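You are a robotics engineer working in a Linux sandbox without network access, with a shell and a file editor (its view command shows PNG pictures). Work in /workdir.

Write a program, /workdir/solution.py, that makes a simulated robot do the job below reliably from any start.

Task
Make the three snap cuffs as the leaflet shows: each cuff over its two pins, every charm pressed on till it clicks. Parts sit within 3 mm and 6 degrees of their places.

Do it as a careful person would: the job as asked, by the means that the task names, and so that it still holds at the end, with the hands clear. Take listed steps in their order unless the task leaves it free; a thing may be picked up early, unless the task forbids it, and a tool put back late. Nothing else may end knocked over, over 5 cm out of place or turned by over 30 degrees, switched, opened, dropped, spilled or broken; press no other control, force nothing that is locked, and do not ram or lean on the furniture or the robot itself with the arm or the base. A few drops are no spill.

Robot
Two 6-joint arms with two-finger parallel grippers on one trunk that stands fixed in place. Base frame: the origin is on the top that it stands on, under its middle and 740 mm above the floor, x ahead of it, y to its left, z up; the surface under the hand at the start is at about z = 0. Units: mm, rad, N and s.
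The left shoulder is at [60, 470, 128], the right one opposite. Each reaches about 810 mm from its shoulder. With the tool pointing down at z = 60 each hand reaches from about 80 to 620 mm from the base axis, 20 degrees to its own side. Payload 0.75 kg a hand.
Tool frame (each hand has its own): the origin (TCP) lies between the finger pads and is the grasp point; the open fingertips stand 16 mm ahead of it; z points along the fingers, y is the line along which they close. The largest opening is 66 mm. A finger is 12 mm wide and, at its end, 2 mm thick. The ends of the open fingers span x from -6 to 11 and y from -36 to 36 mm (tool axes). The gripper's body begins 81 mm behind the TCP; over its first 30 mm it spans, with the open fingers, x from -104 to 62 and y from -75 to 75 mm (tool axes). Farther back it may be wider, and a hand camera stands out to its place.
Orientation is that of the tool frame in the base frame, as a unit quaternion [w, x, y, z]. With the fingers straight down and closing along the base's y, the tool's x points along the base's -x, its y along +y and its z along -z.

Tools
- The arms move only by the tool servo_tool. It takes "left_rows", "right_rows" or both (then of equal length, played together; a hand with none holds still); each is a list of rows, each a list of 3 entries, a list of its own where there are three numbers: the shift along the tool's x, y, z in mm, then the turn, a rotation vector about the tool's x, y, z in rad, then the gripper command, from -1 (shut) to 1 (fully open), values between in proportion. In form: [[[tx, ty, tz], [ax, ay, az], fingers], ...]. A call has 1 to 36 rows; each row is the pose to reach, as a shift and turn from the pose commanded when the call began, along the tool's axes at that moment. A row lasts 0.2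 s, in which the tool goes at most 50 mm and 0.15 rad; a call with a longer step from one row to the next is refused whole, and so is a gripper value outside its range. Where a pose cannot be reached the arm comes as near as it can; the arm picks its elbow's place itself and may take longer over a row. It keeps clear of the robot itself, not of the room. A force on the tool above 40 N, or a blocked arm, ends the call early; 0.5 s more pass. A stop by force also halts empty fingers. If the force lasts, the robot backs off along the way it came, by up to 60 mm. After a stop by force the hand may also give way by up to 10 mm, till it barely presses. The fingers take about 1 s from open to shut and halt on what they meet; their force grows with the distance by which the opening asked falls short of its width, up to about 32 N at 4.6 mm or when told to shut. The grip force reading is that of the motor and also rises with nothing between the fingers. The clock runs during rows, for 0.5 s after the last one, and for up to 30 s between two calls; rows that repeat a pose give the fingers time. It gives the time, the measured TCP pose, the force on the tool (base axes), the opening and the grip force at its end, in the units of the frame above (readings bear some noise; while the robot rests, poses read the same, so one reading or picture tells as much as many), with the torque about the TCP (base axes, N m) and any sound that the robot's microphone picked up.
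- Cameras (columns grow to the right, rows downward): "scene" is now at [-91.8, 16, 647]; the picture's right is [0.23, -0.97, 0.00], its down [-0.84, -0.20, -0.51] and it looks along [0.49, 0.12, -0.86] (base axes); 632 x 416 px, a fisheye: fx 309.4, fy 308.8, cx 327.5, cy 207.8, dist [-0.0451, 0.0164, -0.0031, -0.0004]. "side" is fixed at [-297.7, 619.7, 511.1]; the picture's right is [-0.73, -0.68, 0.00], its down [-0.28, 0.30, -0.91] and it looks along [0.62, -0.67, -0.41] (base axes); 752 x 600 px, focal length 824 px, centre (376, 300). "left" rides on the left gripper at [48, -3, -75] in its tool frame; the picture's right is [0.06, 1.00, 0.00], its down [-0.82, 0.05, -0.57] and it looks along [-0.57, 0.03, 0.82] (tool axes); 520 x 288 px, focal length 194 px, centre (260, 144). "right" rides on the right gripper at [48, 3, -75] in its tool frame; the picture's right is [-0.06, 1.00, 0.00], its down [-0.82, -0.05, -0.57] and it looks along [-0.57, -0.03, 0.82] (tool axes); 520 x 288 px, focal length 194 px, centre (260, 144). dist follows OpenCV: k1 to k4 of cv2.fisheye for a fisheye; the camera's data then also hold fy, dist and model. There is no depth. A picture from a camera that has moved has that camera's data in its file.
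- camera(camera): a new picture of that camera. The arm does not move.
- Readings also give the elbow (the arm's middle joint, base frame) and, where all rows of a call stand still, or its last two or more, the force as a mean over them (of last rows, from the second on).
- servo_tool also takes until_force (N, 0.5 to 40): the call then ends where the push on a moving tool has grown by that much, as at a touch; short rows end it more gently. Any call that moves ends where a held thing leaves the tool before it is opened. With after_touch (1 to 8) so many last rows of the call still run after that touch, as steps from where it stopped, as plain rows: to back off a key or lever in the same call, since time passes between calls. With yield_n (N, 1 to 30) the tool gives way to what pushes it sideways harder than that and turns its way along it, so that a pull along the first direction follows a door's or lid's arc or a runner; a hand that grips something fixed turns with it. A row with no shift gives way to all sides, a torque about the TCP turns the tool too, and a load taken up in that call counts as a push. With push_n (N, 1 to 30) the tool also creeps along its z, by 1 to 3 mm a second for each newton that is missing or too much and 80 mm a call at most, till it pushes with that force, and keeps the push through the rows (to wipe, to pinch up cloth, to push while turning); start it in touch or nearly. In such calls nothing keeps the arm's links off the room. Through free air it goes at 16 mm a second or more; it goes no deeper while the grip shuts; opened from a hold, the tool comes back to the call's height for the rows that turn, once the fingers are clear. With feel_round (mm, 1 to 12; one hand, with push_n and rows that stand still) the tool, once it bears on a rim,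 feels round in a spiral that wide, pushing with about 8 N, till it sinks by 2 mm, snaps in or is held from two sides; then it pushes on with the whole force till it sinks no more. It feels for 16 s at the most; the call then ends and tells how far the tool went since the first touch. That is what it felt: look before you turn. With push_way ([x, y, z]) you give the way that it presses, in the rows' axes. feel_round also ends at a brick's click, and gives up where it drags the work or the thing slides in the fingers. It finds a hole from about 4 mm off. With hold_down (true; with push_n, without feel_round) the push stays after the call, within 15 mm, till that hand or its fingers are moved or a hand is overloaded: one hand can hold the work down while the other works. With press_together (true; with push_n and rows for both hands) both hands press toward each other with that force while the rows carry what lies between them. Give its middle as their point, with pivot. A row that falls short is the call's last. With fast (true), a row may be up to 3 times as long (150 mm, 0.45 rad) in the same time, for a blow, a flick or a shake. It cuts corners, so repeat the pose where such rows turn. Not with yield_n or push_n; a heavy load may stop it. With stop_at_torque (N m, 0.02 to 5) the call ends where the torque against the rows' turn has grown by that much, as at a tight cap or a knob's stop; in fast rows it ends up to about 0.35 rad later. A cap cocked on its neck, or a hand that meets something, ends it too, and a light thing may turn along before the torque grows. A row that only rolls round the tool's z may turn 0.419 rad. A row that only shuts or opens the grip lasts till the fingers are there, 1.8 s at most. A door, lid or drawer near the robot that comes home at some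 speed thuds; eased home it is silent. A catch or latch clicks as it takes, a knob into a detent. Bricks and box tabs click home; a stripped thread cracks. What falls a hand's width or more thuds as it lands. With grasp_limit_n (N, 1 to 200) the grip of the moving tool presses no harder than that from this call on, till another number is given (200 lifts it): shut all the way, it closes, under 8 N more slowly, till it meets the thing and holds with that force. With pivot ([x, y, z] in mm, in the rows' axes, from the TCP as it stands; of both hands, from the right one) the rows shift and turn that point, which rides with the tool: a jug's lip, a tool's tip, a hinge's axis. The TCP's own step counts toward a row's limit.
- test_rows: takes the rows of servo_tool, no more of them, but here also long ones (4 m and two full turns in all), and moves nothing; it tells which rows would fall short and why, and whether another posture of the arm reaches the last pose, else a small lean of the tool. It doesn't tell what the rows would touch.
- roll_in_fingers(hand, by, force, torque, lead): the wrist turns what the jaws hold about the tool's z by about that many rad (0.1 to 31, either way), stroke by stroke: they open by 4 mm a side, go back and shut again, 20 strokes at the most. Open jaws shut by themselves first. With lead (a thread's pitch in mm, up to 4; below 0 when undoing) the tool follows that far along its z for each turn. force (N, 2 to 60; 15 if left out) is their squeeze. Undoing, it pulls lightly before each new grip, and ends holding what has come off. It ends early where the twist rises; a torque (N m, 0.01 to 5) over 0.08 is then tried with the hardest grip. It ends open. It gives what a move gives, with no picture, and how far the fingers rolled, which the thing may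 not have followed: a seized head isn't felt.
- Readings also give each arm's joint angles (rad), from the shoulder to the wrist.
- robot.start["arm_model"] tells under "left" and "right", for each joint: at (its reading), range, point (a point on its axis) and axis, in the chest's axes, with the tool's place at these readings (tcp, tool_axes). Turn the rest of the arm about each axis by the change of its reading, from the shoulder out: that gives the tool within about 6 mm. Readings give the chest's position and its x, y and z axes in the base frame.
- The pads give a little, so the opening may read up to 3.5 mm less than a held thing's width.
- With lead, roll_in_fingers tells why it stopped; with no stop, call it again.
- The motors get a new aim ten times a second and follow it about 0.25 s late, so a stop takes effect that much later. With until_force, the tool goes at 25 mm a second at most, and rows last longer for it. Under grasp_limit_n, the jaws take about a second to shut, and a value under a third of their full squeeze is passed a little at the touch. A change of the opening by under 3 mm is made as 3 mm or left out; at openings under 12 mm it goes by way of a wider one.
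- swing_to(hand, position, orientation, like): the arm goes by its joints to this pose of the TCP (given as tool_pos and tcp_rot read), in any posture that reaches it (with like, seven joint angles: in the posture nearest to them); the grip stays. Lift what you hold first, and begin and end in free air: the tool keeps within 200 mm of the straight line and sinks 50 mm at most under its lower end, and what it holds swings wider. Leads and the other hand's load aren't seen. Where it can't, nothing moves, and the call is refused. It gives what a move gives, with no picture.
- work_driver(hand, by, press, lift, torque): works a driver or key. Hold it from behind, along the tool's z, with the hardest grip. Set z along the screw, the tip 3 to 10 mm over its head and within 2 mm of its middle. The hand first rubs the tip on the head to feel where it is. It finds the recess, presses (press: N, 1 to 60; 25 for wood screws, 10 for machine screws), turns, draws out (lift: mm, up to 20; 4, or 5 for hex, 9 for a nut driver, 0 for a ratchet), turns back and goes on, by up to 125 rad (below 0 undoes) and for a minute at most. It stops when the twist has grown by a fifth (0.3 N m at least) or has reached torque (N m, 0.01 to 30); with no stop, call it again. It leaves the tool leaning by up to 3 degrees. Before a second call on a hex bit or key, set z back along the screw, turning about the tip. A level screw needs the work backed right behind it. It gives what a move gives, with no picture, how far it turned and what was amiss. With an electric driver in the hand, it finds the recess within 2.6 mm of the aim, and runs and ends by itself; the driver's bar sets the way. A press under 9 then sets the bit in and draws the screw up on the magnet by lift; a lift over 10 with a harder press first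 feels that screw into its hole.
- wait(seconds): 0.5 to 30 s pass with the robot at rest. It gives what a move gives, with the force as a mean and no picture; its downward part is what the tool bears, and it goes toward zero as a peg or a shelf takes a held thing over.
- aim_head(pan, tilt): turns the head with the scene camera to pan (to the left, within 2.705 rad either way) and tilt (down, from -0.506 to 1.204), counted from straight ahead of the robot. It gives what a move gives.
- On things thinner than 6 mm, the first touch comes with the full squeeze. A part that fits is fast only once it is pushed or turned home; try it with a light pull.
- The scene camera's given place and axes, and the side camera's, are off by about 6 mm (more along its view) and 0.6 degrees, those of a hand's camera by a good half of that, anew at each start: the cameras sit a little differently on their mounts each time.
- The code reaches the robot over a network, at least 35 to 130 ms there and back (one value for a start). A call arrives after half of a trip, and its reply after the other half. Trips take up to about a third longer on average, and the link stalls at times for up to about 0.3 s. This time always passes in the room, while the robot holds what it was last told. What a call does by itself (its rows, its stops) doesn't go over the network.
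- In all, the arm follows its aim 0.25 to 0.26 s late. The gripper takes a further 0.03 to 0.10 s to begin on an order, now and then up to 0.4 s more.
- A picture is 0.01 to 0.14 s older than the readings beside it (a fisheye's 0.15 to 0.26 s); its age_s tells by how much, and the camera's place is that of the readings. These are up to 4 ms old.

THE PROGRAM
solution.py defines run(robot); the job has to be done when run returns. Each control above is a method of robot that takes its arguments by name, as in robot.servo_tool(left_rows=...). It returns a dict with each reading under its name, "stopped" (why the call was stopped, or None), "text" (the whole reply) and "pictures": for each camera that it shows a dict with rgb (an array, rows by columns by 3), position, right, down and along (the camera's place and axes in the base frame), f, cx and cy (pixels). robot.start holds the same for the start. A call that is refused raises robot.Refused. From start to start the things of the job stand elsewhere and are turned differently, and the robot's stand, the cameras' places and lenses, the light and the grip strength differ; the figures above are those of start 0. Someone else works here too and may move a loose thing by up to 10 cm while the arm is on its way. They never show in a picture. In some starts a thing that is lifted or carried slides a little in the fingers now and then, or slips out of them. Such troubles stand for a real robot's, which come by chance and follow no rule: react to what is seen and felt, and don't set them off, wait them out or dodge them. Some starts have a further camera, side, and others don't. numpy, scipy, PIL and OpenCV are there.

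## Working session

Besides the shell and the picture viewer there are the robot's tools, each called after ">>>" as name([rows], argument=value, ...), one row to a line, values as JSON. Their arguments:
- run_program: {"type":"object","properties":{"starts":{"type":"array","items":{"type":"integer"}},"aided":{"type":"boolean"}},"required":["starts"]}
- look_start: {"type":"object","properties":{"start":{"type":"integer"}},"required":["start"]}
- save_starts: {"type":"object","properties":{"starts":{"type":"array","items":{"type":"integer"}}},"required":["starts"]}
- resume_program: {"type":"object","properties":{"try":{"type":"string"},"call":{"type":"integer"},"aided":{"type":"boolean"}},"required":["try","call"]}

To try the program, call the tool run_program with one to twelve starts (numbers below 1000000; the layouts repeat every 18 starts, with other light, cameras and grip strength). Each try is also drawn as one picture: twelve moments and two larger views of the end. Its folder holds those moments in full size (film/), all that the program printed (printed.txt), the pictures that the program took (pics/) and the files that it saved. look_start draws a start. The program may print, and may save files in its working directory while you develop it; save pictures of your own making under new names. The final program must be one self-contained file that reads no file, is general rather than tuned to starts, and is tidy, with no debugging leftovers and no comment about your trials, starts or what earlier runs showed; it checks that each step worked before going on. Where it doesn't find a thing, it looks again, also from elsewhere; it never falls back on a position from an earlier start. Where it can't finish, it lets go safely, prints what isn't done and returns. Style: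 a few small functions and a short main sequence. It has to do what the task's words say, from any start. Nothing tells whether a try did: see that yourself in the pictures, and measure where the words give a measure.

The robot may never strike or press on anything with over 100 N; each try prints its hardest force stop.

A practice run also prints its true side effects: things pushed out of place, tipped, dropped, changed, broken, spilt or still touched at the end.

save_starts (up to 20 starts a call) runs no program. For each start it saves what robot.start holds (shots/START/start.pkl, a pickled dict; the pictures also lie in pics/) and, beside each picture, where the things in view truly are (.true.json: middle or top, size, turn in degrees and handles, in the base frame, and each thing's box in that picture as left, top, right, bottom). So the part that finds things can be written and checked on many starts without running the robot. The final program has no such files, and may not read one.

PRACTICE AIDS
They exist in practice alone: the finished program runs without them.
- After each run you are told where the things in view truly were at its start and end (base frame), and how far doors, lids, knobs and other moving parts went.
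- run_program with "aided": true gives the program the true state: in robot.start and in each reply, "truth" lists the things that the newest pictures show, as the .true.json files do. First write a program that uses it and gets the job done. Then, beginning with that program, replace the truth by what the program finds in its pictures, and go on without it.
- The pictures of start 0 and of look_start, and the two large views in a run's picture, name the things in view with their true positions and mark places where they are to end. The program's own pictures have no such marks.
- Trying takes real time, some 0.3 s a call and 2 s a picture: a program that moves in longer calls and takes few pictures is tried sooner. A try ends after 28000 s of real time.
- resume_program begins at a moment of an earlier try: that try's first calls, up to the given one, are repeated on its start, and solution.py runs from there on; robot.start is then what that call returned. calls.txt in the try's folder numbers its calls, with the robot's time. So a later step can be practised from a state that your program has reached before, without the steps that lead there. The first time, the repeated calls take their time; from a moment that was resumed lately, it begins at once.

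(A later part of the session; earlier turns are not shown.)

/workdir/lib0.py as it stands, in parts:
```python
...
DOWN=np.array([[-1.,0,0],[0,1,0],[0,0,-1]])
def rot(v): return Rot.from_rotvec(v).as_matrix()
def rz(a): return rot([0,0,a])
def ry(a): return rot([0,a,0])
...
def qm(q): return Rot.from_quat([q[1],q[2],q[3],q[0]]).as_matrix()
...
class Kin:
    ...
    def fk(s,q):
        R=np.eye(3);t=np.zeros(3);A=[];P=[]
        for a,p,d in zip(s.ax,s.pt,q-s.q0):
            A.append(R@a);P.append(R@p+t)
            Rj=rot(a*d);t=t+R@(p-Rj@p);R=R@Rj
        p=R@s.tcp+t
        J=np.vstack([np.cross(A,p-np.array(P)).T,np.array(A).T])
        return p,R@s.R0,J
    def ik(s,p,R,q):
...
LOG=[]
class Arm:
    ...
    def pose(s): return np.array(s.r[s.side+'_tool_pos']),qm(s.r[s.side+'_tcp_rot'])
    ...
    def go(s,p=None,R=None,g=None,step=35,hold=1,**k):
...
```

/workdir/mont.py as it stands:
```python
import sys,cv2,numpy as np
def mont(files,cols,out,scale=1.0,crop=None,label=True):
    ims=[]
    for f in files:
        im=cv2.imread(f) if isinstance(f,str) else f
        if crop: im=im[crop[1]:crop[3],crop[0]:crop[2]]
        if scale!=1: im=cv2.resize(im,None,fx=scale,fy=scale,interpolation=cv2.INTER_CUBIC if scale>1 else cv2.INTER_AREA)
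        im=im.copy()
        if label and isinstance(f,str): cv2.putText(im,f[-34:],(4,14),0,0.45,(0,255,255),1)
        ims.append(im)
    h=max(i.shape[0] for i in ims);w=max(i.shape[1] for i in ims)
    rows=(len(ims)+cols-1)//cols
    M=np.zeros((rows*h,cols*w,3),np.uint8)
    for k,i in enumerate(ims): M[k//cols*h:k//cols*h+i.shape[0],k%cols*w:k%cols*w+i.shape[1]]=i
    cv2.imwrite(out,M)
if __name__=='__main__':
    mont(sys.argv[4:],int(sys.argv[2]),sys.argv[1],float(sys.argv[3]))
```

View /workdir/runs/003_start0/film.png

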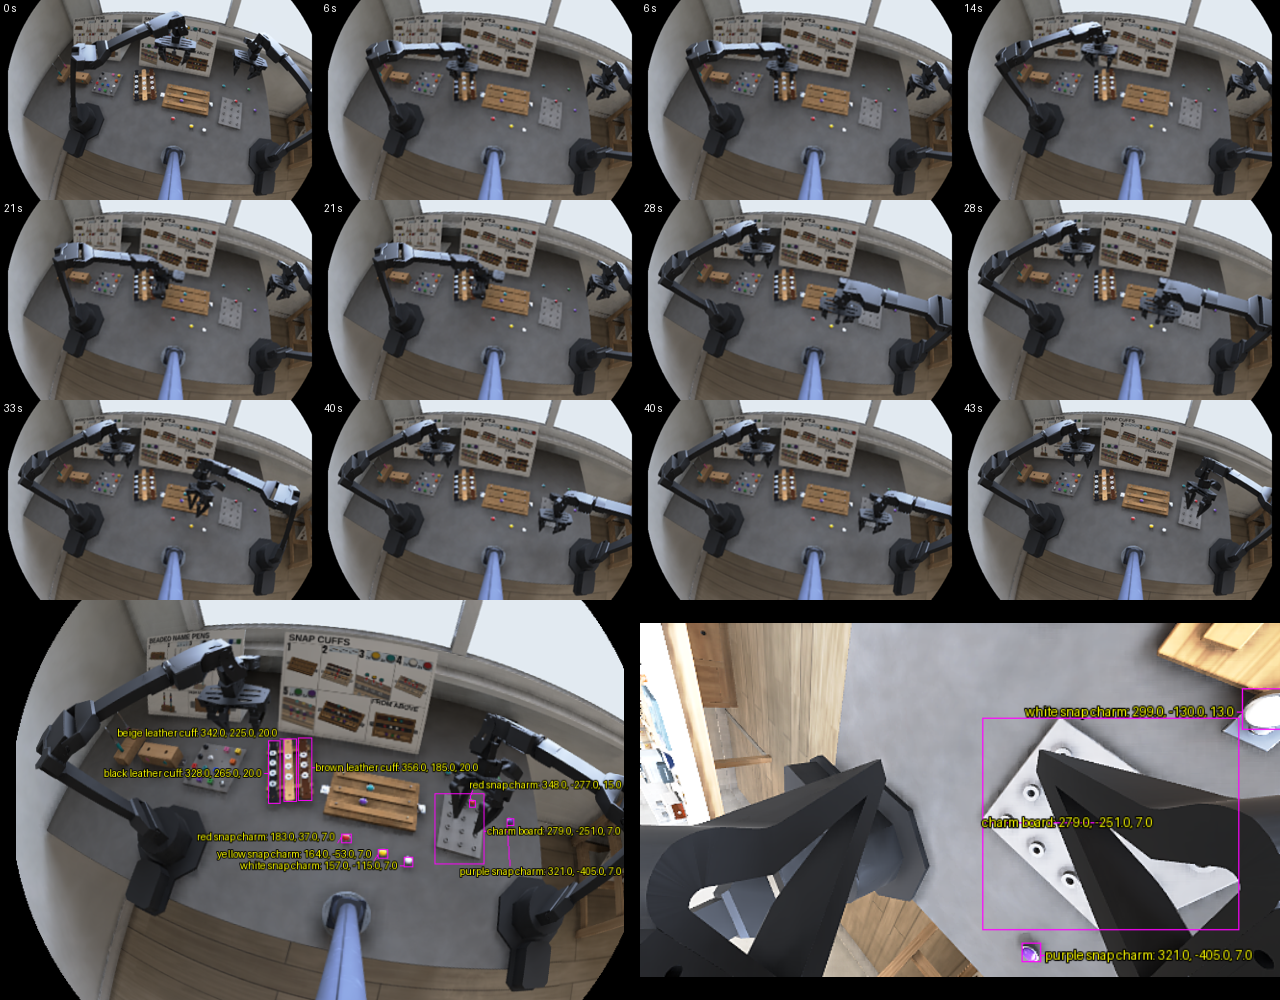

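```bash
cd /workdir; cat > zoom.py <<'E'
import sys,cv2,numpy as np
def zoom(im,box,s,grid=10):
    x0,y0,x1,y1=box
    z=cv2.resize(im[y0:y1,x0:x1],None,fx=s,fy=s,interpolation=cv2.INTER_CUBIC)
    for x in range((x0//grid+1)*grid,x1,grid):
        X=int((x-x0+.5)*s);cv2.line(z,(X,0),(X,8),(0,0,255),1)
        if x%(2*grid)==0: cv2.putText(z,str(x),(X-12,22),0,0.4,(0,0,255),1)
    for y in range((y0//grid+1)*grid,y1,grid):
        Y=int((y-y0+.5)*s);cv2.line(z,(0,Y),(8,Y),(0,0,255),1)
        if y%(2*grid)==0: cv2.putText(z,str(y),(10,Y+4),0,0.4,(0,0,255),1)
    return z
if __name__=='__main__':
    cv2.imwrite('v/z.png',zoom(cv2.imread(sys.argv[1]),list(map(int,sys.argv[2:6])),int(sys.argv[6])))
E
cat > e1.py <<'E'
from lib0 import *
from scipy.optimize import least_squares
def load(n,cam='left'):
    r=pickle.load(open(f'runs/003_start0/{n}.pkl','rb'));return r['pictures'][cam]
def proj(p,X,dv=np.zeros(6)):
    R=np.array([p['right'],p['down'],p['along']]).T;R=rot(dv[3:])@R
    c=(np.array(X,float)-p['position']-dv[:3])@R
    return c[...,:2]/c[...,2:]*p['f']+[p['cx']-.5,p['cy']-.5]
k=1872/1821/1.8
def px(a,col,row): return (np.array(a)+.5)*k-.5-[520*col,288*row]
C={'br':(356,185),'be':(342,225),'bl':(328,265)}
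u=rz(np.radians(19))[:,0]
obs={'cuff0':(0,0,[('br','h',-1,318,77),('be','h',-1,400,55),('bl','h',-1,482,32),('br','h',1,420,398),('be','h',1,492,376),('bl','h',1,562,353),
 ('be','s',-1,431,160),('be','s',0,450,225),('be','s',1,467,286),('br','s',0,372,247),('br','s',1,391,310),('bl','s',-1.5,502,105),('bl','s',-.5,519,171),('bl','s',.5,534,234),('bl','s',1.5,549,295)]),
 'cuff2':(0,1,[('be','h',-1,470,687),('bl','h',-1,603,690),('be','h',1,452,957),('br','h',1,383,957),('bl','h',1,521,956),('be','s',-1,462,818),('be','s',0,459,871),('be','s',1,456,912),('br','s',-1,354,817),('br','s',0,365,871),('br','s',1,373,912),('bl','s',-1.5,577,787),('bl','s',-.5,559,848),('bl','s',.5,544,893),('bl','s',1.5,532,930)]),
 'cuff1':(1,0,[('br','h',1,1333,366),('be','h',1,1416,350),('bl','h',1,1507,333),('be','s',-1,1339,69),('be','s',0,1371,185),('be','s',1,1393,266),('br','s',-1,1198,115),('br','s',1,1290,289),('bl','s',-1.5,1500,92)])}
def res(x):
    out=[]
    for i,(n,(c,r,o)) in enumerate(obs.items()):
        p=load(n)
        for cu,kind,m,a,b in o:
            X=np.r_[C[cu],20 if kind=='h' else 23]+u*m*(x[0] if kind=='h' else x[1])
            if n=='cuff1' and cu=='bl' and kind=='s': X=X+u*x[1]
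            out+=list(proj(p,X,x[2+6*i:8+6*i])-px((a,b),c,r))
    return np.array(out)
s=least_squares(res,np.r_[90,32,np.zeros(18)],loss='soft_l1')
print(s.x[:2],np.round(s.fun,1))
for i,n in enumerate(obs):
    dv=s.x[2+6*i:8+6*i];p=load(n);R=np.array([p['right'],p['down'],p['along']]).T
    print(n,dv[:3],np.degrees(dv[3:]))
E
python3 e1.py; python3 zoom.py runs/003_start0/cuff2.png 150 60 390 280 7
```

```text
[88.77 34.35] [ 0.3 -0.3  0.5 -0.5 -0.2  0.1  0.1 -0.1 -0.  -0.2  0.3  0.4  0.2  0.4 -0.2  0.1 -0.   0.4 -0.2  0.6  0.  -0.3 -0.2 -0.1 -0.5  0.   0.  -0.   0.  -0.6 -0.2  0.2  0.3  0.1  0.3 -0.3  0.1 -0.2 -0.
  0.2 -0.  -0.  -0.3  0.2 -0.1  0.4  0.3 -0.1 -0.  -0.1 -0.   0.3  0.4 -0.4 -0.4 -0.5 -0.3  0.3 -0.  -0.  -0.4  0.   0.4 -0.1  0.1 -0.2 -0.1  0.8 -0.3 -0.1 -0.  -0.1  0.2 -0.3 -0.3  0.2  0.3 -0.2]
cuff0 [-0.34 -5.79 -2.71] [ 2.55 -0.27  0.36]
cuff2 [ 1.73 -1.67 -1.96] [ 0.3  -0.31  0.35]
cuff1 [ 2.52 -2.31 -3.05] [ 0.79 -0.15  0.37]
```

View /workdir/v/z.png

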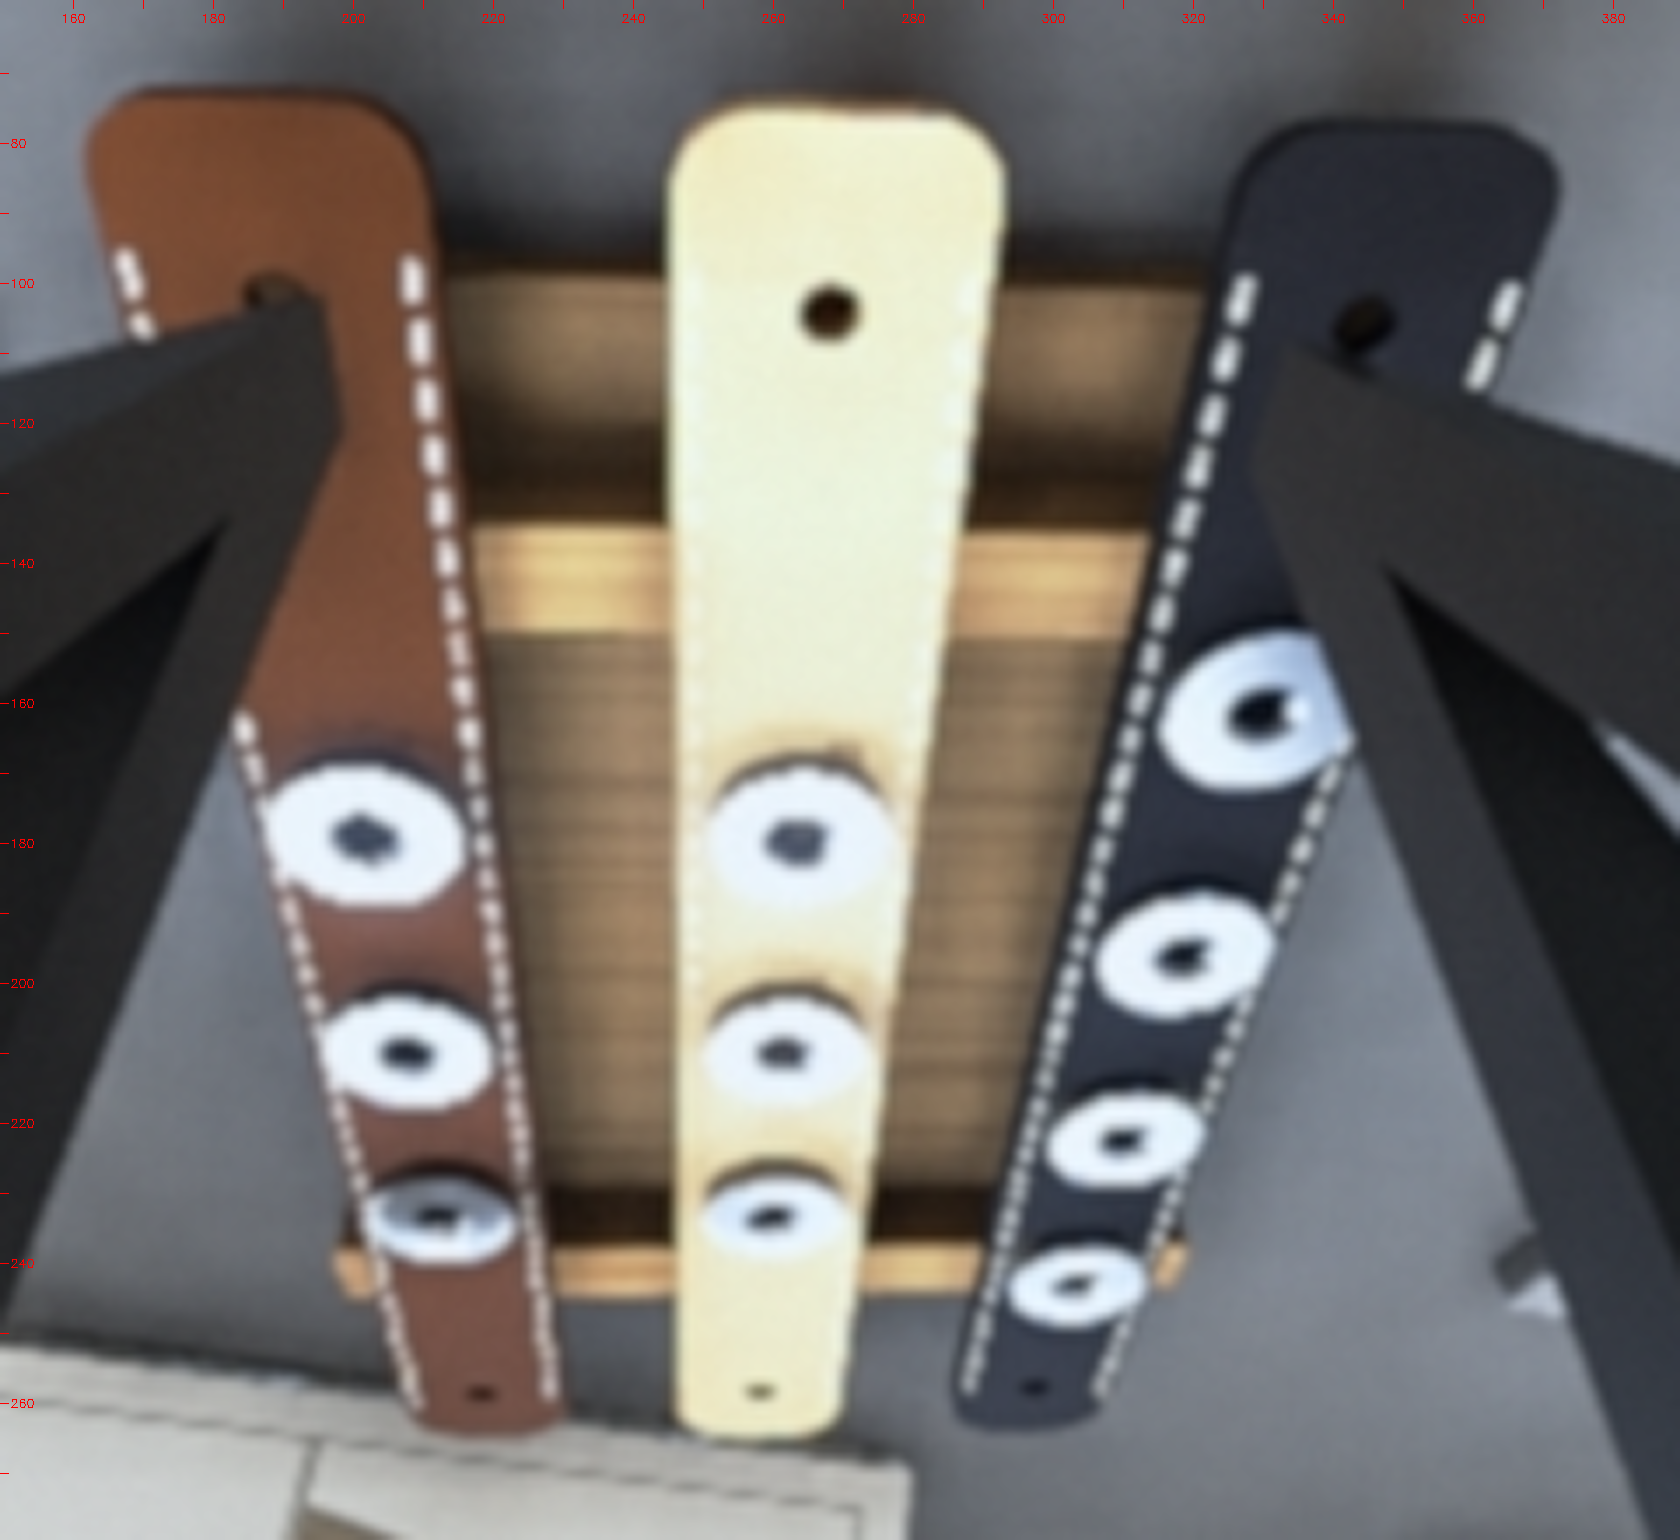

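```bash
cd /workdir; cat lib0.py > solution.py; cat >> solution.py <<'E'
def run(robot):
    L=Arm(robot,'left');R=Arm(robot,'right')
    L.go([300,400,200],DOWN)
    c=np.array([300,-40,90.]);A=R
    def w(t):
        A.r=robot.wait(seconds=t);mp,mR=A.pose();print('  wait',t,mp-A.cp,np.round((A.q()-A.k.ik(A.cp,A.cR,A.q()))*1000),A.r['right_force'])
    A.go(c+[0,0,60],DOWN);w(.5);w(1);w(3)
    A.go(c);w(.5);w(.5);w(1);w(2);w(5);w(10)
    q0=A.k.ik(c,DOWN,A.q())
    for j in range(6):
        print('joint',j)
        for d in (30,35,25,15,10,5,0,-5,-10,-30,0):
            q=q0.copy();q[j]+=d/1000;p,Rm,_=A.k.fk(q);A.go(p,Rm,hold=1)
    rng=np.random.default_rng(0)
    for i in range(25):
        A.go(np.array([rng.uniform(200,400),rng.uniform(-400,-80),rng.uniform(60,140)]),rz(rng.uniform(-.5,1.2))@ry(rng.uniform(-.3,.3))@DOWN,hold=3)
    pickle.dump(LOG,open('log.pkl','wb'))
E
```

```text
(no output)
```

>>> run_program(starts=[1])

```text
start 1: the program ran to its end; ended at 161 s after 103 calls; force stops 0; side effects: none; picture: runs/004_start1/film.png
truly, at the start (base frame, mm): brown leather cuff middle [194.0, 170.0, 20.0], turned -6.0 degrees; black leather cuff middle [203.0, 254.0, 20.0], turned -6.0 degrees; beige leather cuff middle [199.0, 212.0, 20.0], turned -6.0 degrees; teal snap charm middle [186.0, -5.0, 7.0], turned -165.0 degrees; yellow snap charm middle [148.0, -177.0, 7.0], turned -133.0 degrees; teal snap charm middle [423.0, -219.0, 7.0], turned 67.0 degrees; red snap charm middle [155.0, -232.0, 7.0], turned -25.0 degrees; white snap charm middle [411.0, -56.0, 7.0], turned 175.0 degrees; white snap charm middle [160.0, 41.0, 7.0], turned -36.0 degrees; red snap charm middle [95.0, 23.0, 7.0], turned -139.0 degrees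; purple snap charm middle [433.0, -118.0, 7.0], turned -71.0 degrees; green snap charm middle [356.0, -415.0, 7.0], turned -27.0 degrees; purple snap charm middle [285.0, -20.0, 19.0], turned -175.0 degrees; charm board middle [310.0, -245.0, 7.0], turned -90.0 degrees; cuff leaflet middle [607.0, -101.0, 133.0], turned -101.0 degrees; cuff rest middle [199.0, 212.0, 8.0], turned -96.0 degrees
truly, at the end (base frame, mm): brown leather cuff middle [194.0, 170.0, 20.0], turned -6.0 degrees; black leather cuff middle [203.0, 254.0, 20.0], turned -6.0 degrees; beige leather cuff middle [199.0, 212.0, 20.0], turned -6.0 degrees; teal snap charm middle [186.0, -5.0, 7.0], turned -165.0 degrees; yellow snap charm middle [148.0, -177.0, 7.0], turned -133.0 degrees; teal snap charm middle [423.0, -219.0, 7.0], turned 67.0 degrees; red snap charm middle [155.0, -232.0, 7.0], turned -25.0 degrees; white snap charm middle [411.0, -56.0, 7.0], turned 175.0 degrees; white snap charm middle [160.0, 41.0, 7.0], turned -36.0 degrees; red snap charm middle [95.0, 23.0, 7.0], turned -139.0 degrees; purple snap charm middle [433.0, -118.0, 7.0], turned -71.0 degrees; green snap charm middle [356.0, -415.0, 7.0], turned -27.0 degrees; purple snap charm middle [285.0, -20.0, 19.0], turned -175.0 degrees; charm board middle [310.0, -245.0, 7.0], turned -90.0 degrees; white round bead middle [291.0, 388.0, 15.0], turned 90.0 degrees; blue letter bead middle [291.0, 426.0, 15.0], turned -90.0 degrees
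 106.9
r [ 235.13 -123.78  103.32] err [ 0.57 -1.32  0.58] dq [-2 -7  8 -7 -4  3] F [-5.2, -11.4, -2.9] w 66.0  t 109.9
r [ 205.66 -360.23  113.65] err [ 2.94  3.13 -0.65] dq [  3  12  -6   2 -10  -1] F [7.4, 6.9, -0.1] w 66.0  t 112.5
r [276.74 -80.89 138.47] err [ 1.36 -3.81  0.03] dq [ -4 -10  17 -10 -11   2] F [-7.1, -14.3, -4.1] w 66.0  t 115.4
r [ 337.69 -275.55   70.81] err [ 0.71  0.05 -3.61] dq [-1 16 -7  2  5 -1] F [8.8, 7.8, -0.3] w 66.0  t 118.0
r [ 262.05 -244.53  131.16] err [ 2.45 -0.17 -0.66] dq [-4  5 -3 -3 -3  1] F [9.0, 7.6, 0.8] w 66.0  t 119.8
r [ 314.31 -297.    107.54] err [-1.81  1.4   4.56] dq [  8 -18   1   0   2   3] F [-2.2, -0.6, 4.1] w 66.0  t 122.6
r [ 378.05 -327.31  109.85] err [-4.25  1.41  0.95] dq [  8 -18  21   1 -13  -5] F [-11.8, -3.5, -1.7] w 66.0  t 124.5
r [ 357.42 -323.4   130.12] err [-0.22  2.3  -3.32] dq [ 2 14 -4  6  2 -3] F [10.7, 5.4, 1.4] w 66.0  t 126.3
r [ 230.06 -255.89  123.71] err [ 0.94 -0.41 -1.11] dq [ 0  4  3 -7 -3  6] F [6.6, 8.9, 1.5] w 66.0  t 128.5
r [ 280.91 -336.48   67.26] err [1.99 0.98 6.64] dq [ -2 -21  -5   1   4  -4] F [-0.1, 2.2, 6.1] w 66.0  t 130.7
r [ 334.4  -336.16  135.37] err [-2.6   1.26 -2.17] dq [ 4 -3  9  7 -5 -6] F [-5.4, -2.5, -5.9] w 66.0  t 132.4
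r [ 325.82 -103.31   95.23] err [ 2.38 -2.89  0.97] dq [ -5  -5   3 -10  -1   5] F [-7.8, -12.9, -2.9] w 66.0  t 135.2
r [ 285.05 -201.53  139.61] err [ 1.35  2.33 -4.21] dq [ 6 18 -7 -8 -4  3] F [7.0, 10.3, 0.0] w 66.0  t 137.2
r [ 351.55 -240.82  102.34] err [-0.85  1.82  5.16] dq [  6 -13  -3  -5   5  -1] F [-1.8, -0.4, 3.2] w 66.0  t 139.0
r [ 346.9  -172.43  134.56] err [-0.2  -2.27  1.64] dq [ -2 -10   8  -5  -4  -5] F [-7.2, -7.2, -2.5] w 66.0  t 141.9
r [385.48 -90.26  61.18] err [ 0.12 -0.34  2.12] dq [ 1 -5  2 -4  1  5] F [-14.1, -18.4, -2.1] w 66.0  t 145.1
r [ 391.44 -352.4   137.81] err [-0.04  1.7  -4.91] dq [ 1 15 -2  6  1 -5] F [12.7, 6.7, 2.5] w 66.0  t 147.9
r [ 296.   -325.64  124.15] err [ 2.   -0.96 -1.05] dq [-9 10 -6  3  4 -8] F [9.9, 4.0, 3.1] w 66.0  t 149.7
r [ 307.79 -258.32  134.48] err [-1.19 -2.08  1.42] dq [ -1 -13   9  -5  -4  -3] F [-7.8, -6.3, -4.1] w 66.0  t 153.2
r [ 322.87 -390.92  117.54] err [ 1.13  1.82 -2.24] dq [-1 14 -6 10  1 -7] F [10.2, 3.1, 1.4] w 66.0  t 155.2
r [ 302.55 -102.69   65.29] err [-1.25 -3.21  1.91] dq [  2 -10   7 -12  10  16] F [-5.6, -10.6, 0.5] w 66.0  t 158.8
r [ 268.86 -262.3   137.28] err [ 1.34  2.4  -0.68] dq [ 5  9 -6 -2 -2 -3] F [6.5, 9.2, 1.2] w 66.0  t 161.2
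```

```bash
cd /workdir; head -90 runs/004_start1/printed.txt | cut -d' ' -f2- | sed 's/w 66.0//; s/^\[[^]]*\]//'
```

```text
 err [ 0.3 -2.1 -1.1] dq [-3 13 -8 14  8 -7] F [9.8, -4.0, 4.3]   t 2.8
 err [-1.3 -0.6 -0.4] dq [ 3  1  1 -6  5  4] F [-7.7, -16.4, -5.2]   t 4.8
 wait 0.5 [-0.6 -0.1 -0.3] [ 3.  3. -3. -6.  5.  4.] [-8.6, -15.9, -5.2]
 wait 1 [-0.5  0.2 -0.1] [ 3.  3. -4. -6.  5.  4.] [-7.5, -14.4, -4.7]
 wait 3 [-0.6  0.5  0.2] [ 4.  4. -6. -6.  5.  4.] [-5.7, -10.6, -1.6]
 err [0.6 2.4 4.2] dq [  3  -1 -13  -6   6   4] F [1.8, 4.7, 4.9]   t 12.2
 wait 0.5 [0.4 2.  3.2] [  3.  -1. -10.  -6.   4.   4.] [2.5, 3.0, 4.1]
 wait 0.5 [0.3 1.9 2.9] [ 3. -1. -8. -6.  4.  4.] [1.6, 2.5, 4.2]
 wait 1 [0.3 1.7 2.5] [ 3. -1. -8. -6.  2.  4.] [1.4, -0.3, 3.6]
 wait 2 [0.3 1.6 1.8] [ 3.  1. -6. -6.  2.  4.] [0.2, -1.8, 2.2]
 wait 5 [0.  1.6 0.7] [ 3.  3. -6. -6.  2.  4.] [-1.2, -1.5, 2.0]
 wait 10 [-0.1  1.3 -0.4] [ 3.  5. -5. -6.  1.  4.] [-0.8, -1.5, 0.9]
0
 err [ 1.01  0.09 -0.8 ] dq [  2   5  -3 -10   1   7] F [1.6, 0.4, 3.5]   t 35.5
 err [ 2.3  -0.04 -0.8 ] dq [ -1   5  -3 -10  -1   7] F [-3.6, -7.7, -1.3]   t 36.5
 err [ 0.23  1.13 -0.9 ] dq [  4   5  -3 -10  -1   2] F [0.0, 3.0, 2.5]   t 37.5
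 err [ 0.88  1.35 -1.1 ] dq [  3   5  -3 -10  -3   0] F [1.9, 5.5, 3.0]   t 38.5
 err [ 0.12  1.12 -1.  ] dq [  5   5  -5 -10   1   0] F [-3.5, -4.7, -0.7]   t 39.4
 err [ 0.66  0.7  -1.2 ] dq [  3   5  -5 -10   1   0] F [2.7, 4.6, 2.3]   t 40.4
 err [-0.2  1.4 -1.5] dq [  4   5  -3 -10  -1   0] F [4.4, 7.1, 2.4]   t 41.4
 err [ 0.46  1.1  -1.3 ] dq [  4   5  -3 -10  -1   0] F [3.4, 7.6, 3.9]   t 42.4
 err [-0.18 -0.58 -2.1 ] dq [  4   6  -1 -10   6   0] F [0.6, 1.8, 0.2]   t 43.4
 err [-0.49 -0.21 -1.9 ] dq [  5   6  -3 -10   6   0] F [-2.4, -3.1, -0.9]   t 44.3
 err [ 2.2 -1.9 -2.1] dq [ -3   6  -3 -10   6   0] F [-4.7, -8.4, -2.6]   t 45.3
1
 err [ 2.37 -0.61  5.35] dq [ -1 -10  -3 -10   2   2] F [-1.3, -3.4, 3.1]   t 46.3
 err [ 1.8  -0.98  3.11] dq [ -1  -4  -3 -10   6   4] F [-5.0, -10.3, -0.5]   t 47.3
 err [ 1.24 -1.64 -1.9 ] dq [ -1   6  -3 -10   8   4] F [-0.8, -1.3, 0.0]   t 48.2
 err [ 1.01 -1.86 -6.82] dq [ -1  16  -3 -10   8   4] F [2.6, 2.2, -0.2]   t 49.2
 err [ 1.1  -1.15 -9.18] dq [  1  21  -3 -10   2   5] F [6.1, 9.2, 0.3]   t 50.2
 err [  0.8   -1.53 -11.54] dq [  1  26  -3 -10   4   5] F [1.3, 1.5, -4.0]   t 51.2
 err [  0.4  -1.5 -13.7] dq [  1  29  -3 -10   4   5] F [5.5, 8.6, -2.1]   t 52.1
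 err [  0.01  -2.26 -15.86] dq [  1  34  -3 -10   8   5] F [0.9, 2.2, -6.0]   t 53.1
 err [ -0.17  -2.11 -16.63] dq [  1  36  -3 -10   8   7] F [2.9, 4.2, -5.7]   t 54.1
 err [  0.56  -0.8  -13.29] dq [ 1 29 -3 -8  2  2] F [8.5, 15.0, 0.2]   t 55.1
 err [ 0.9 -0.5  1.8] dq [  1  -1  -3 -10   6   4] F [-6.6, -9.9, -2.3]   t 56.0
2
 err [2.2  1.46 3.73] dq [  1  -1 -10 -10   2   4] F [3.0, 4.7, 3.2]   t 57.0
 err [1.78 0.57 1.85] dq [  1  -1  -3 -10  -1   4] F [0.5, 0.4, 1.8]   t 58.0
 err [ 0.32 -1.95 -0.99] dq [  1  -1   7 -10   1   4] F [-3.4, -7.3, -0.1]   t 59.0
 err [ 0.69 -2.05 -1.05] dq [  1  -1   5 -11   1   4] F [-7.3, -12.6, -3.2]   t 60.0
 err [ 0.92 -1.84 -0.6 ] dq [  1  -1   3 -11   4   2] F [-4.0, -7.6, -0.7]   t 60.9
 err [ 0.56 -2.32 -0.75] dq [  1  -1   3 -11   6   2] F [-4.5, -7.7, -0.2]   t 61.9
 err [ 0.5 -2.1 -0. ] dq [  1   1   1 -11   8   2] F [-4.6, -10.6, -1.7]   t 62.9
 err [ 0.85 -1.57  0.74] dq [  1   1  -3 -10   9   2] F [-3.8, -6.0, 0.5]   t 63.9
 err [ 0.4  -1.84 -0.03] dq [  1   1  -2 -10   9   2] F [-5.0, -8.1, -1.1]   t 64.8
 err [ 0.13 -2.43 -0.97] dq [  1   1   1 -11   9   4] F [-7.1, -12.9, -2.2]   t 65.8
 err [2.2 0.7 3.1] dq [  1   1 -12 -11   8   4] F [3.5, 6.5, 4.4]   t 66.8
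3
 err [1.78 0.74 2.31] dq [  1   1 -10 -12   6   4] F [0.1, -0.6, 2.1]   t 67.8
 err [1.73 0.36 2.18] dq [  1   1  -8 -12   6   4] F [2.4, 5.3, 3.9]   t 68.7
 err [0.84 1.22 2.04] dq [ 1  1 -8 -5  4  4] F [2.8, 4.8, 4.0]   t 69.7
 err [0.55 1.27 1.58] dq [ 1  1 -8 -4  4  5] F [-3.6, -4.9, -0.6]   t 70.7
 err [0.2  1.45 1.39] dq [ 1  1 -8 -1  4  5] F [2.9, 4.9, 3.6]   t 71.7
 err [0.95 0.72 1.4 ] dq [ 1  1 -8 -6  4  5] F [-2.1, -4.5, -0.2]   t 72.6
 err [0.7 1.1 1.3] dq [ 1  3 -6 -4  4  0] F [3.5, 5.3, 4.2]   t 73.6
 err [0.45 1.47 0.9 ] dq [ 1  3 -6 -3  2  0] F [2.4, 5.9, 3.9]   t 74.6
 err [1.21 0.94 0.79] dq [ 1  3 -6 -7  2  4] F [-1.1, -4.4, -0.4]   t 75.6
 err [1.4  0.42 1.01] dq [ 1  3 -6 -9  4  4] F [-1.1, -1.7, 0.5]   t 76.5
 err [1.1 0.3 0.8] dq [  1   3  -6 -10   4   5] F [-0.3, 0.4, 1.3]   t 77.5
4
 err [1.42 1.33 0.21] dq [ 1  3 -5 -8 -3  5] F [0.0, -0.6, 2.2]   t 78.5
 err [ 1.81  2.   -0.02] dq [ 1  3 -5 -8 -8  5] F [3.0, 4.9, 2.1]   t 79.5
 err [ 0.54 -0.44 -0.66] dq [ 1  3 -3 -8  4  5] F [0.7, 1.8, 1.4]   t 80.4
 err [ 0.56 -1.19 -0.62] dq [  1   3  -3 -10   7   5] F [-1.8, -3.6, 1.4]   t 81.4
 err [ 0.18 -1.86 -0.51] dq [  1   3  -3 -10  12   5] F [-3.7, -8.7, -0.6]   t 82.4
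 err [ 0.79 -0.43 -0.6 ] dq [  1   3  -3 -10   4   5] F [-0.4, 0.4, 2.4]   t 83.4
 err [ 0.3 -1.2 -0.6] dq [  1   3  -3 -10   9   5] F [-3.9, -8.1, -1.1]   t 84.3
 err [ 0.92 -1.07 -0.6 ] dq [  1   3  -3 -11   7   5] F [1.7, 0.2, 1.4]   t 85.3
 err [ 0.43 -1.75 -0.51] dq [  1   5  -5 -11  12   5] F [-4.6, -9.5, -2.0]   t 86.3
 err [ 0.88 -0.53 -0.49] dq [  1   5  -5 -10   6   5] F [1.3, 2.5, 2.7]   t 87.3
 err [ 0.9  0.4 -0.8] dq [ 1  5 -3 -8  1  5] F [-5.0, -7.9, -1.2]   t 88.2
5
 err [ 1.21  0.2  -0.9 ] dq [  3   5  -3 -11   0   5] F [-1.4, -3.3, 0.3]   t 89.2
 err [ 1.11  0.2  -0.9 ] dq [  3   5  -3 -11   1   0] F [-1.6, -2.9, 1.1]   t 90.2
 err [ 1.   0.2 -0.9] dq [  3   5  -3 -11   1  10] F [-0.9, -1.8, -0.1]   t 91.2
 err [ 0.5  0.1 -1. ] dq [ 1  5 -3 -6  2  3] F [1.8, 4.6, 2.8]   t 92.2
 err [ 0.4  0.1 -1.1] dq [ 1  5 -3 -6  2  8] F [2.8, 5.4, 2.0]   t 93.1
 err [ 0.6 -0.7 -1. ] dq [  1   5  -3 -10   6   7] F [-5.2, -9.1, -2.9]   t 94.1
 err [ 0.6 -0.7 -1. ] dq [  1   5  -3 -10   6   5] F [-0.5, -0.8, 0.7]   t 95.1
 err [ 0.6 -0.7 -1. ] dq [  1   5  -3 -10   6   5] F [0.5, 0.2, 0.9]   t 96.0
 err [ 0.6 -0.7 -1.1] dq [  1   5  -3 -10   6   3] F [0.1, 0.1, 1.0]   t 97.0
 err [ 0.7 -0.7 -1.1] dq [  1   5  -3 -10   6   7] F [-0.4, 0.1, 0.8]   t 98.0
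 err [ 0.7 -0.7 -1.1] dq [  1   5  -3 -10   6   0] F [-0.1, -0.5, 0.5]   t 99.0
 err [-0.59  1.87 -3.08] dq [ 4 13 -2  3 -1 -3] F [10.2, 6.3, -1.7]   t 101.8
 err [-0.45 -1.02  1.94] dq [-2 -7  6  1 -3  0] F [-11.5, -9.1, -3.6]   t 104.3
 err [ 0.03  1.02 -4.39] dq [  0  14   0   4  -2 -15] F [11.9, 2.4, 1.9]   t 106.9
 err [ 0.57 -1.32  0.58] dq [-2 -7  8 -7 -4  3] F [-5.2, -11.4, -2.9]   t 109.9
 err [ 2.94  3.13 -0.65] dq [  3  12  -6   2 -10  -1] F [7.4, 6.9, -0.1]   t 112.5
 err [ 1.36 -3.81  0.03] dq [ -4 -10  17 -10 -11   2] F [-7.1, -14.3, -4.1]   t 115.4
```

```bash
cd /workdir; python3 mont.py v/a.png 4 0.9 shots/{0,1,2,3,4,5,6,7,8,9,10,11}/pics/000_{left,right}.png; python3 - <<'E'
from lib0 import *
for s in range(18):
    d=pickle.load(open(f'shots/{s}/start.pkl','rb'))
    for side in ('left','right'):
        p=d['pictures'][side];R=qm(d[side+'_tcp_rot']);t=np.array(d[side+'_tool_pos'])
        if s<5: print(s,side,p['f'],p['cx'],p['cy'],R.T@(p['position']-t),np.round(R.T@p['right'],3).tolist(),np.round(R.T@p['along'],3).tolist())
    print(s,d['pictures']['left']['f'],d['pictures']['right']['f'],d['pictures']['scene']['f'])
E
```

```text
0 left 193.5 260.0 144.0 [ 48.19  -3.41 -73.96] [0.059, 0.998, 0.001] [-0.574, 0.033, 0.818]
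0 right 193.5 260.0 144.0 [ 47.9    3.54 -76.34] [-0.061, 0.998, 0.001] [-0.575, -0.036, 0.817]
0 193.5 193.5 309.4
1 left 193.5 260.0 144.0 [ 48.14  -2.35 -74.64] [0.061, 0.998, -0.001] [-0.575, 0.036, 0.817]
1 right 193.5 260.0 144.0 [ 47.86   2.09 -75.94] [-0.059, 0.998, 0.0] [-0.576, -0.034, 0.816]
1 193.5 193.5 309.4
2 left 193.5 260.0 144.0 [ 47.09  -2.3  -74.46] [0.059, 0.998, 0.001] [-0.573, 0.034, 0.818]
2 right 193.5 260.0 144.0 [ 48.35   2.44 -76.13] [-0.061, 0.998, 0.001] [-0.574, -0.036, 0.818]
2 193.5 193.5 309.4
3 left 193.5 260.0 144.0 [ 47.6   -2.81 -74.26] [0.06, 0.998, 0.001] [-0.576, 0.034, 0.817]
3 right 193.5 260.0 144.0 [ 48.44   2.89 -75.74] [-0.061, 0.998, 0.0] [-0.573, -0.035, 0.819]
3 193.5 193.5 309.4
4 left 193.5 260.0 144.0 [ 47.64  -2.1  -74.23] [0.061, 0.998, -0.001] [-0.573, 0.036, 0.819]
4 right 193.5 260.0 144.0 [ 47.86   2.04 -76.34] [-0.059, 0.998, -0.003] [-0.572, -0.031, 0.819]
4 193.5 193.5 309.4
5 193.5 193.5 309.4
6 193.5 193.5 309.4
7 193.5 193.5 309.4
8 193.5 193.5 309.4
9 193.5 193.5 309.4
10 193.5 193.5 309.4
11 193.5 193.5 309.4
12 193.5 193.5 309.4
13 193.5 193.5 309.4
14 193.5 193.5 309.4
15 193.5 193.5 309.4
16 193.5 193.5 309.4
17 193.5 193.5 309.4
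```

View /workdir/v/a.png

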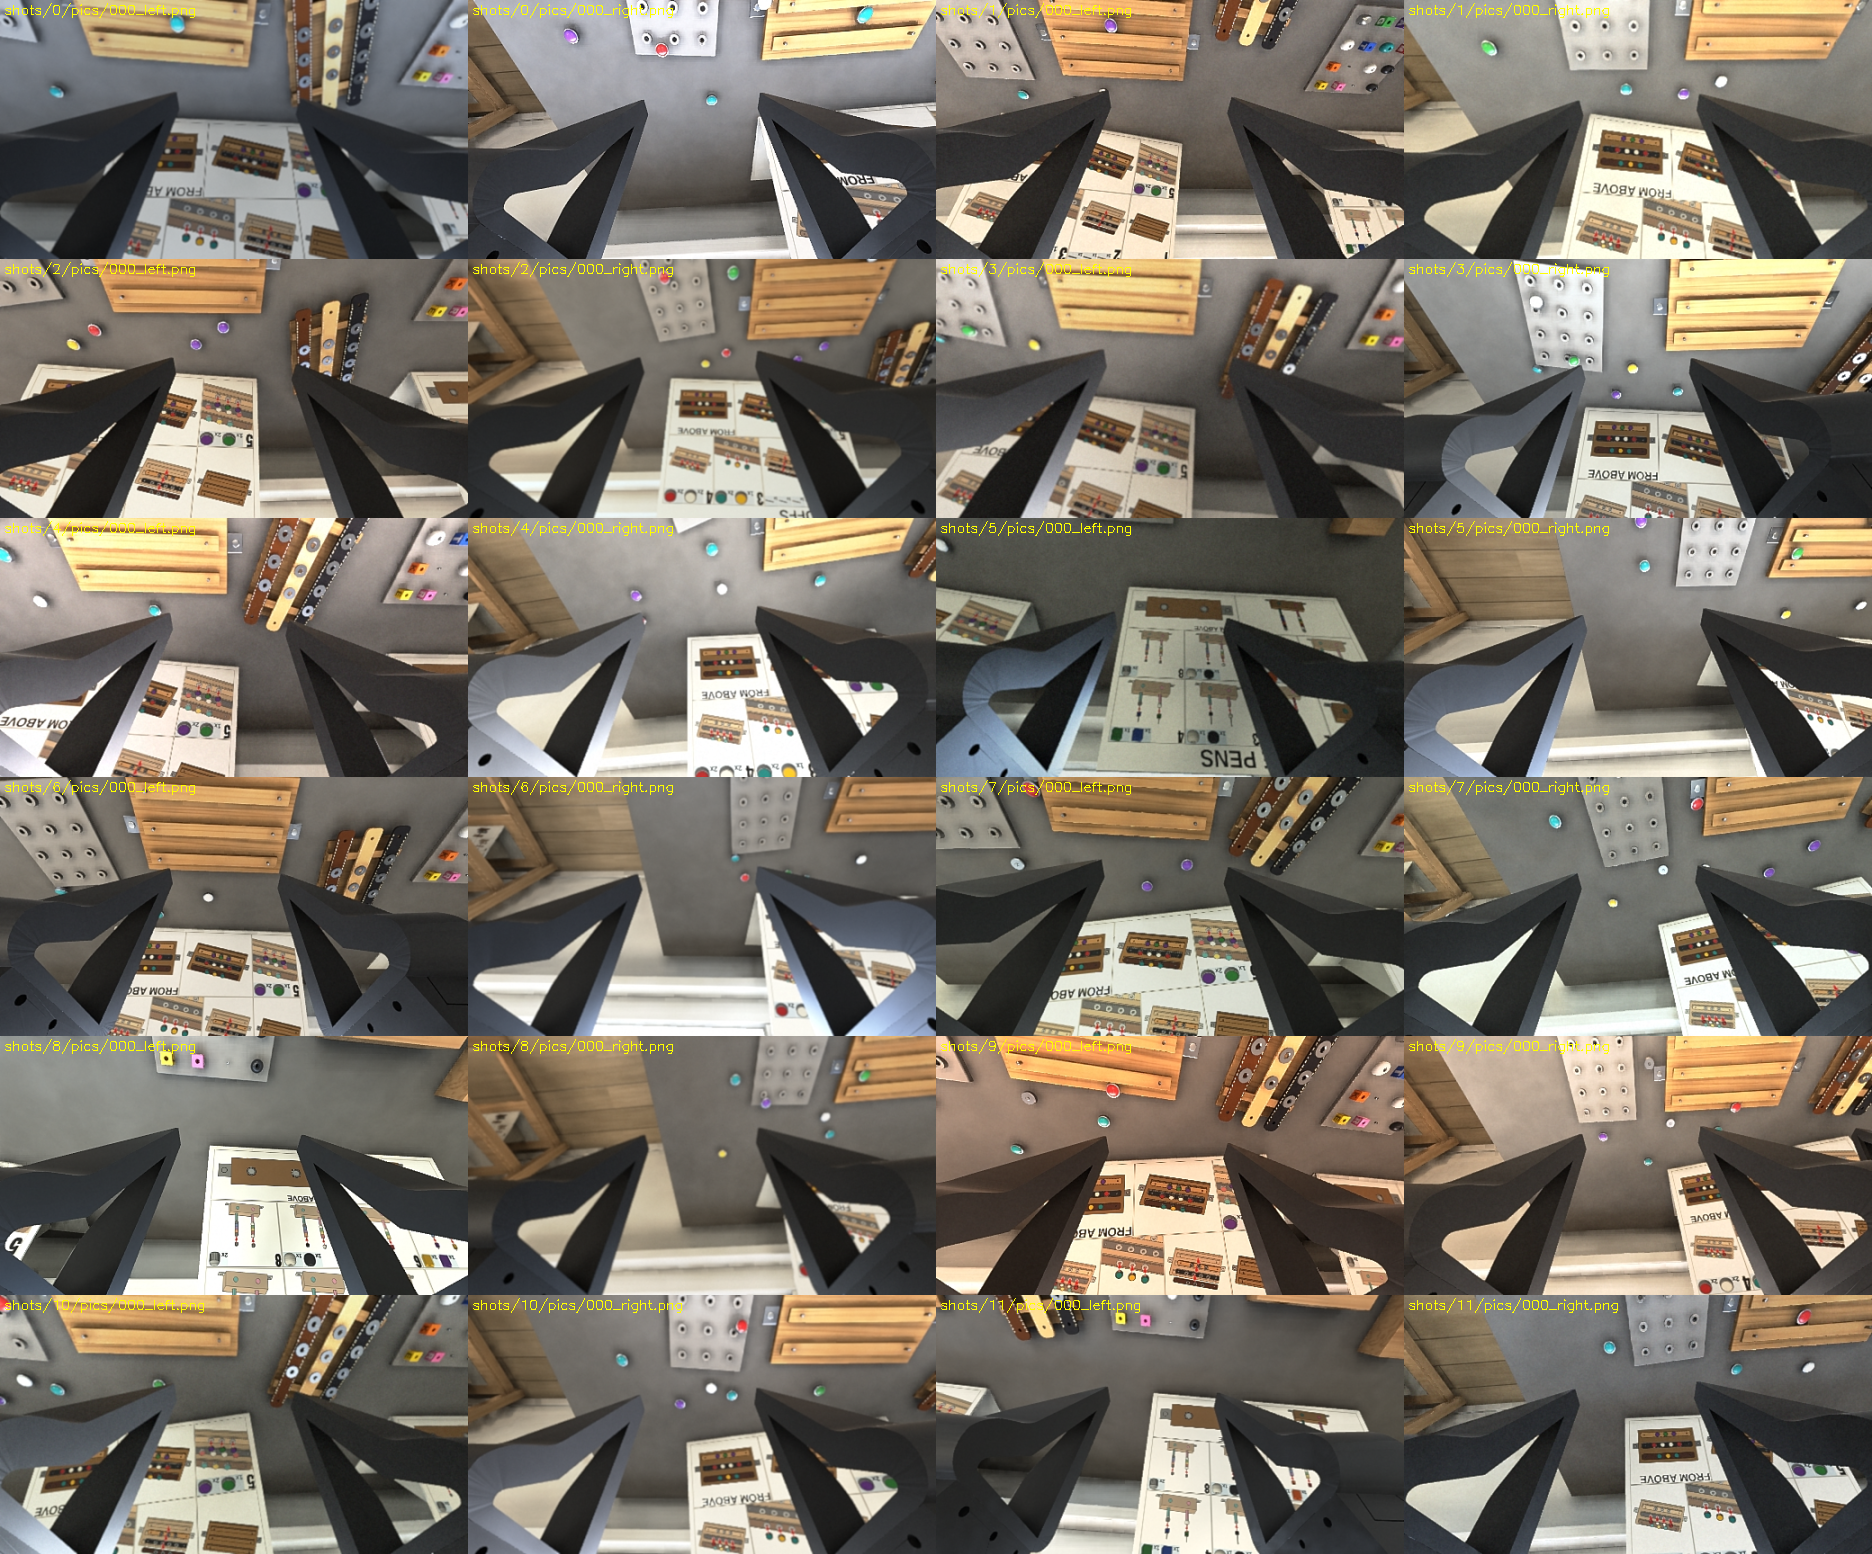

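```bash
cd /workdir; python3 - <<'E'
from zoom import *
from mont import mont
a=zoom(cv2.imread('runs/003_start0/jig0.png'),(70,70,370,260),4)
b=zoom(cv2.imread('runs/003_start0/jig1.png'),(190,40,400,240),4)
c=zoom(cv2.imread('runs/003_start0/jig2.png'),(120,30,420,250),4)
d=zoom(cv2.imread('runs/003_start0/cuff0.png'),(0,0,170,150),5)
mont([a,b,c,d],2,'v/a.png')
print(a.shape,b.shape,c.shape,d.shape)
E
```

```text
(760, 1200, 3) (800, 840, 3) (880, 1200, 3) (750, 850, 3)
```

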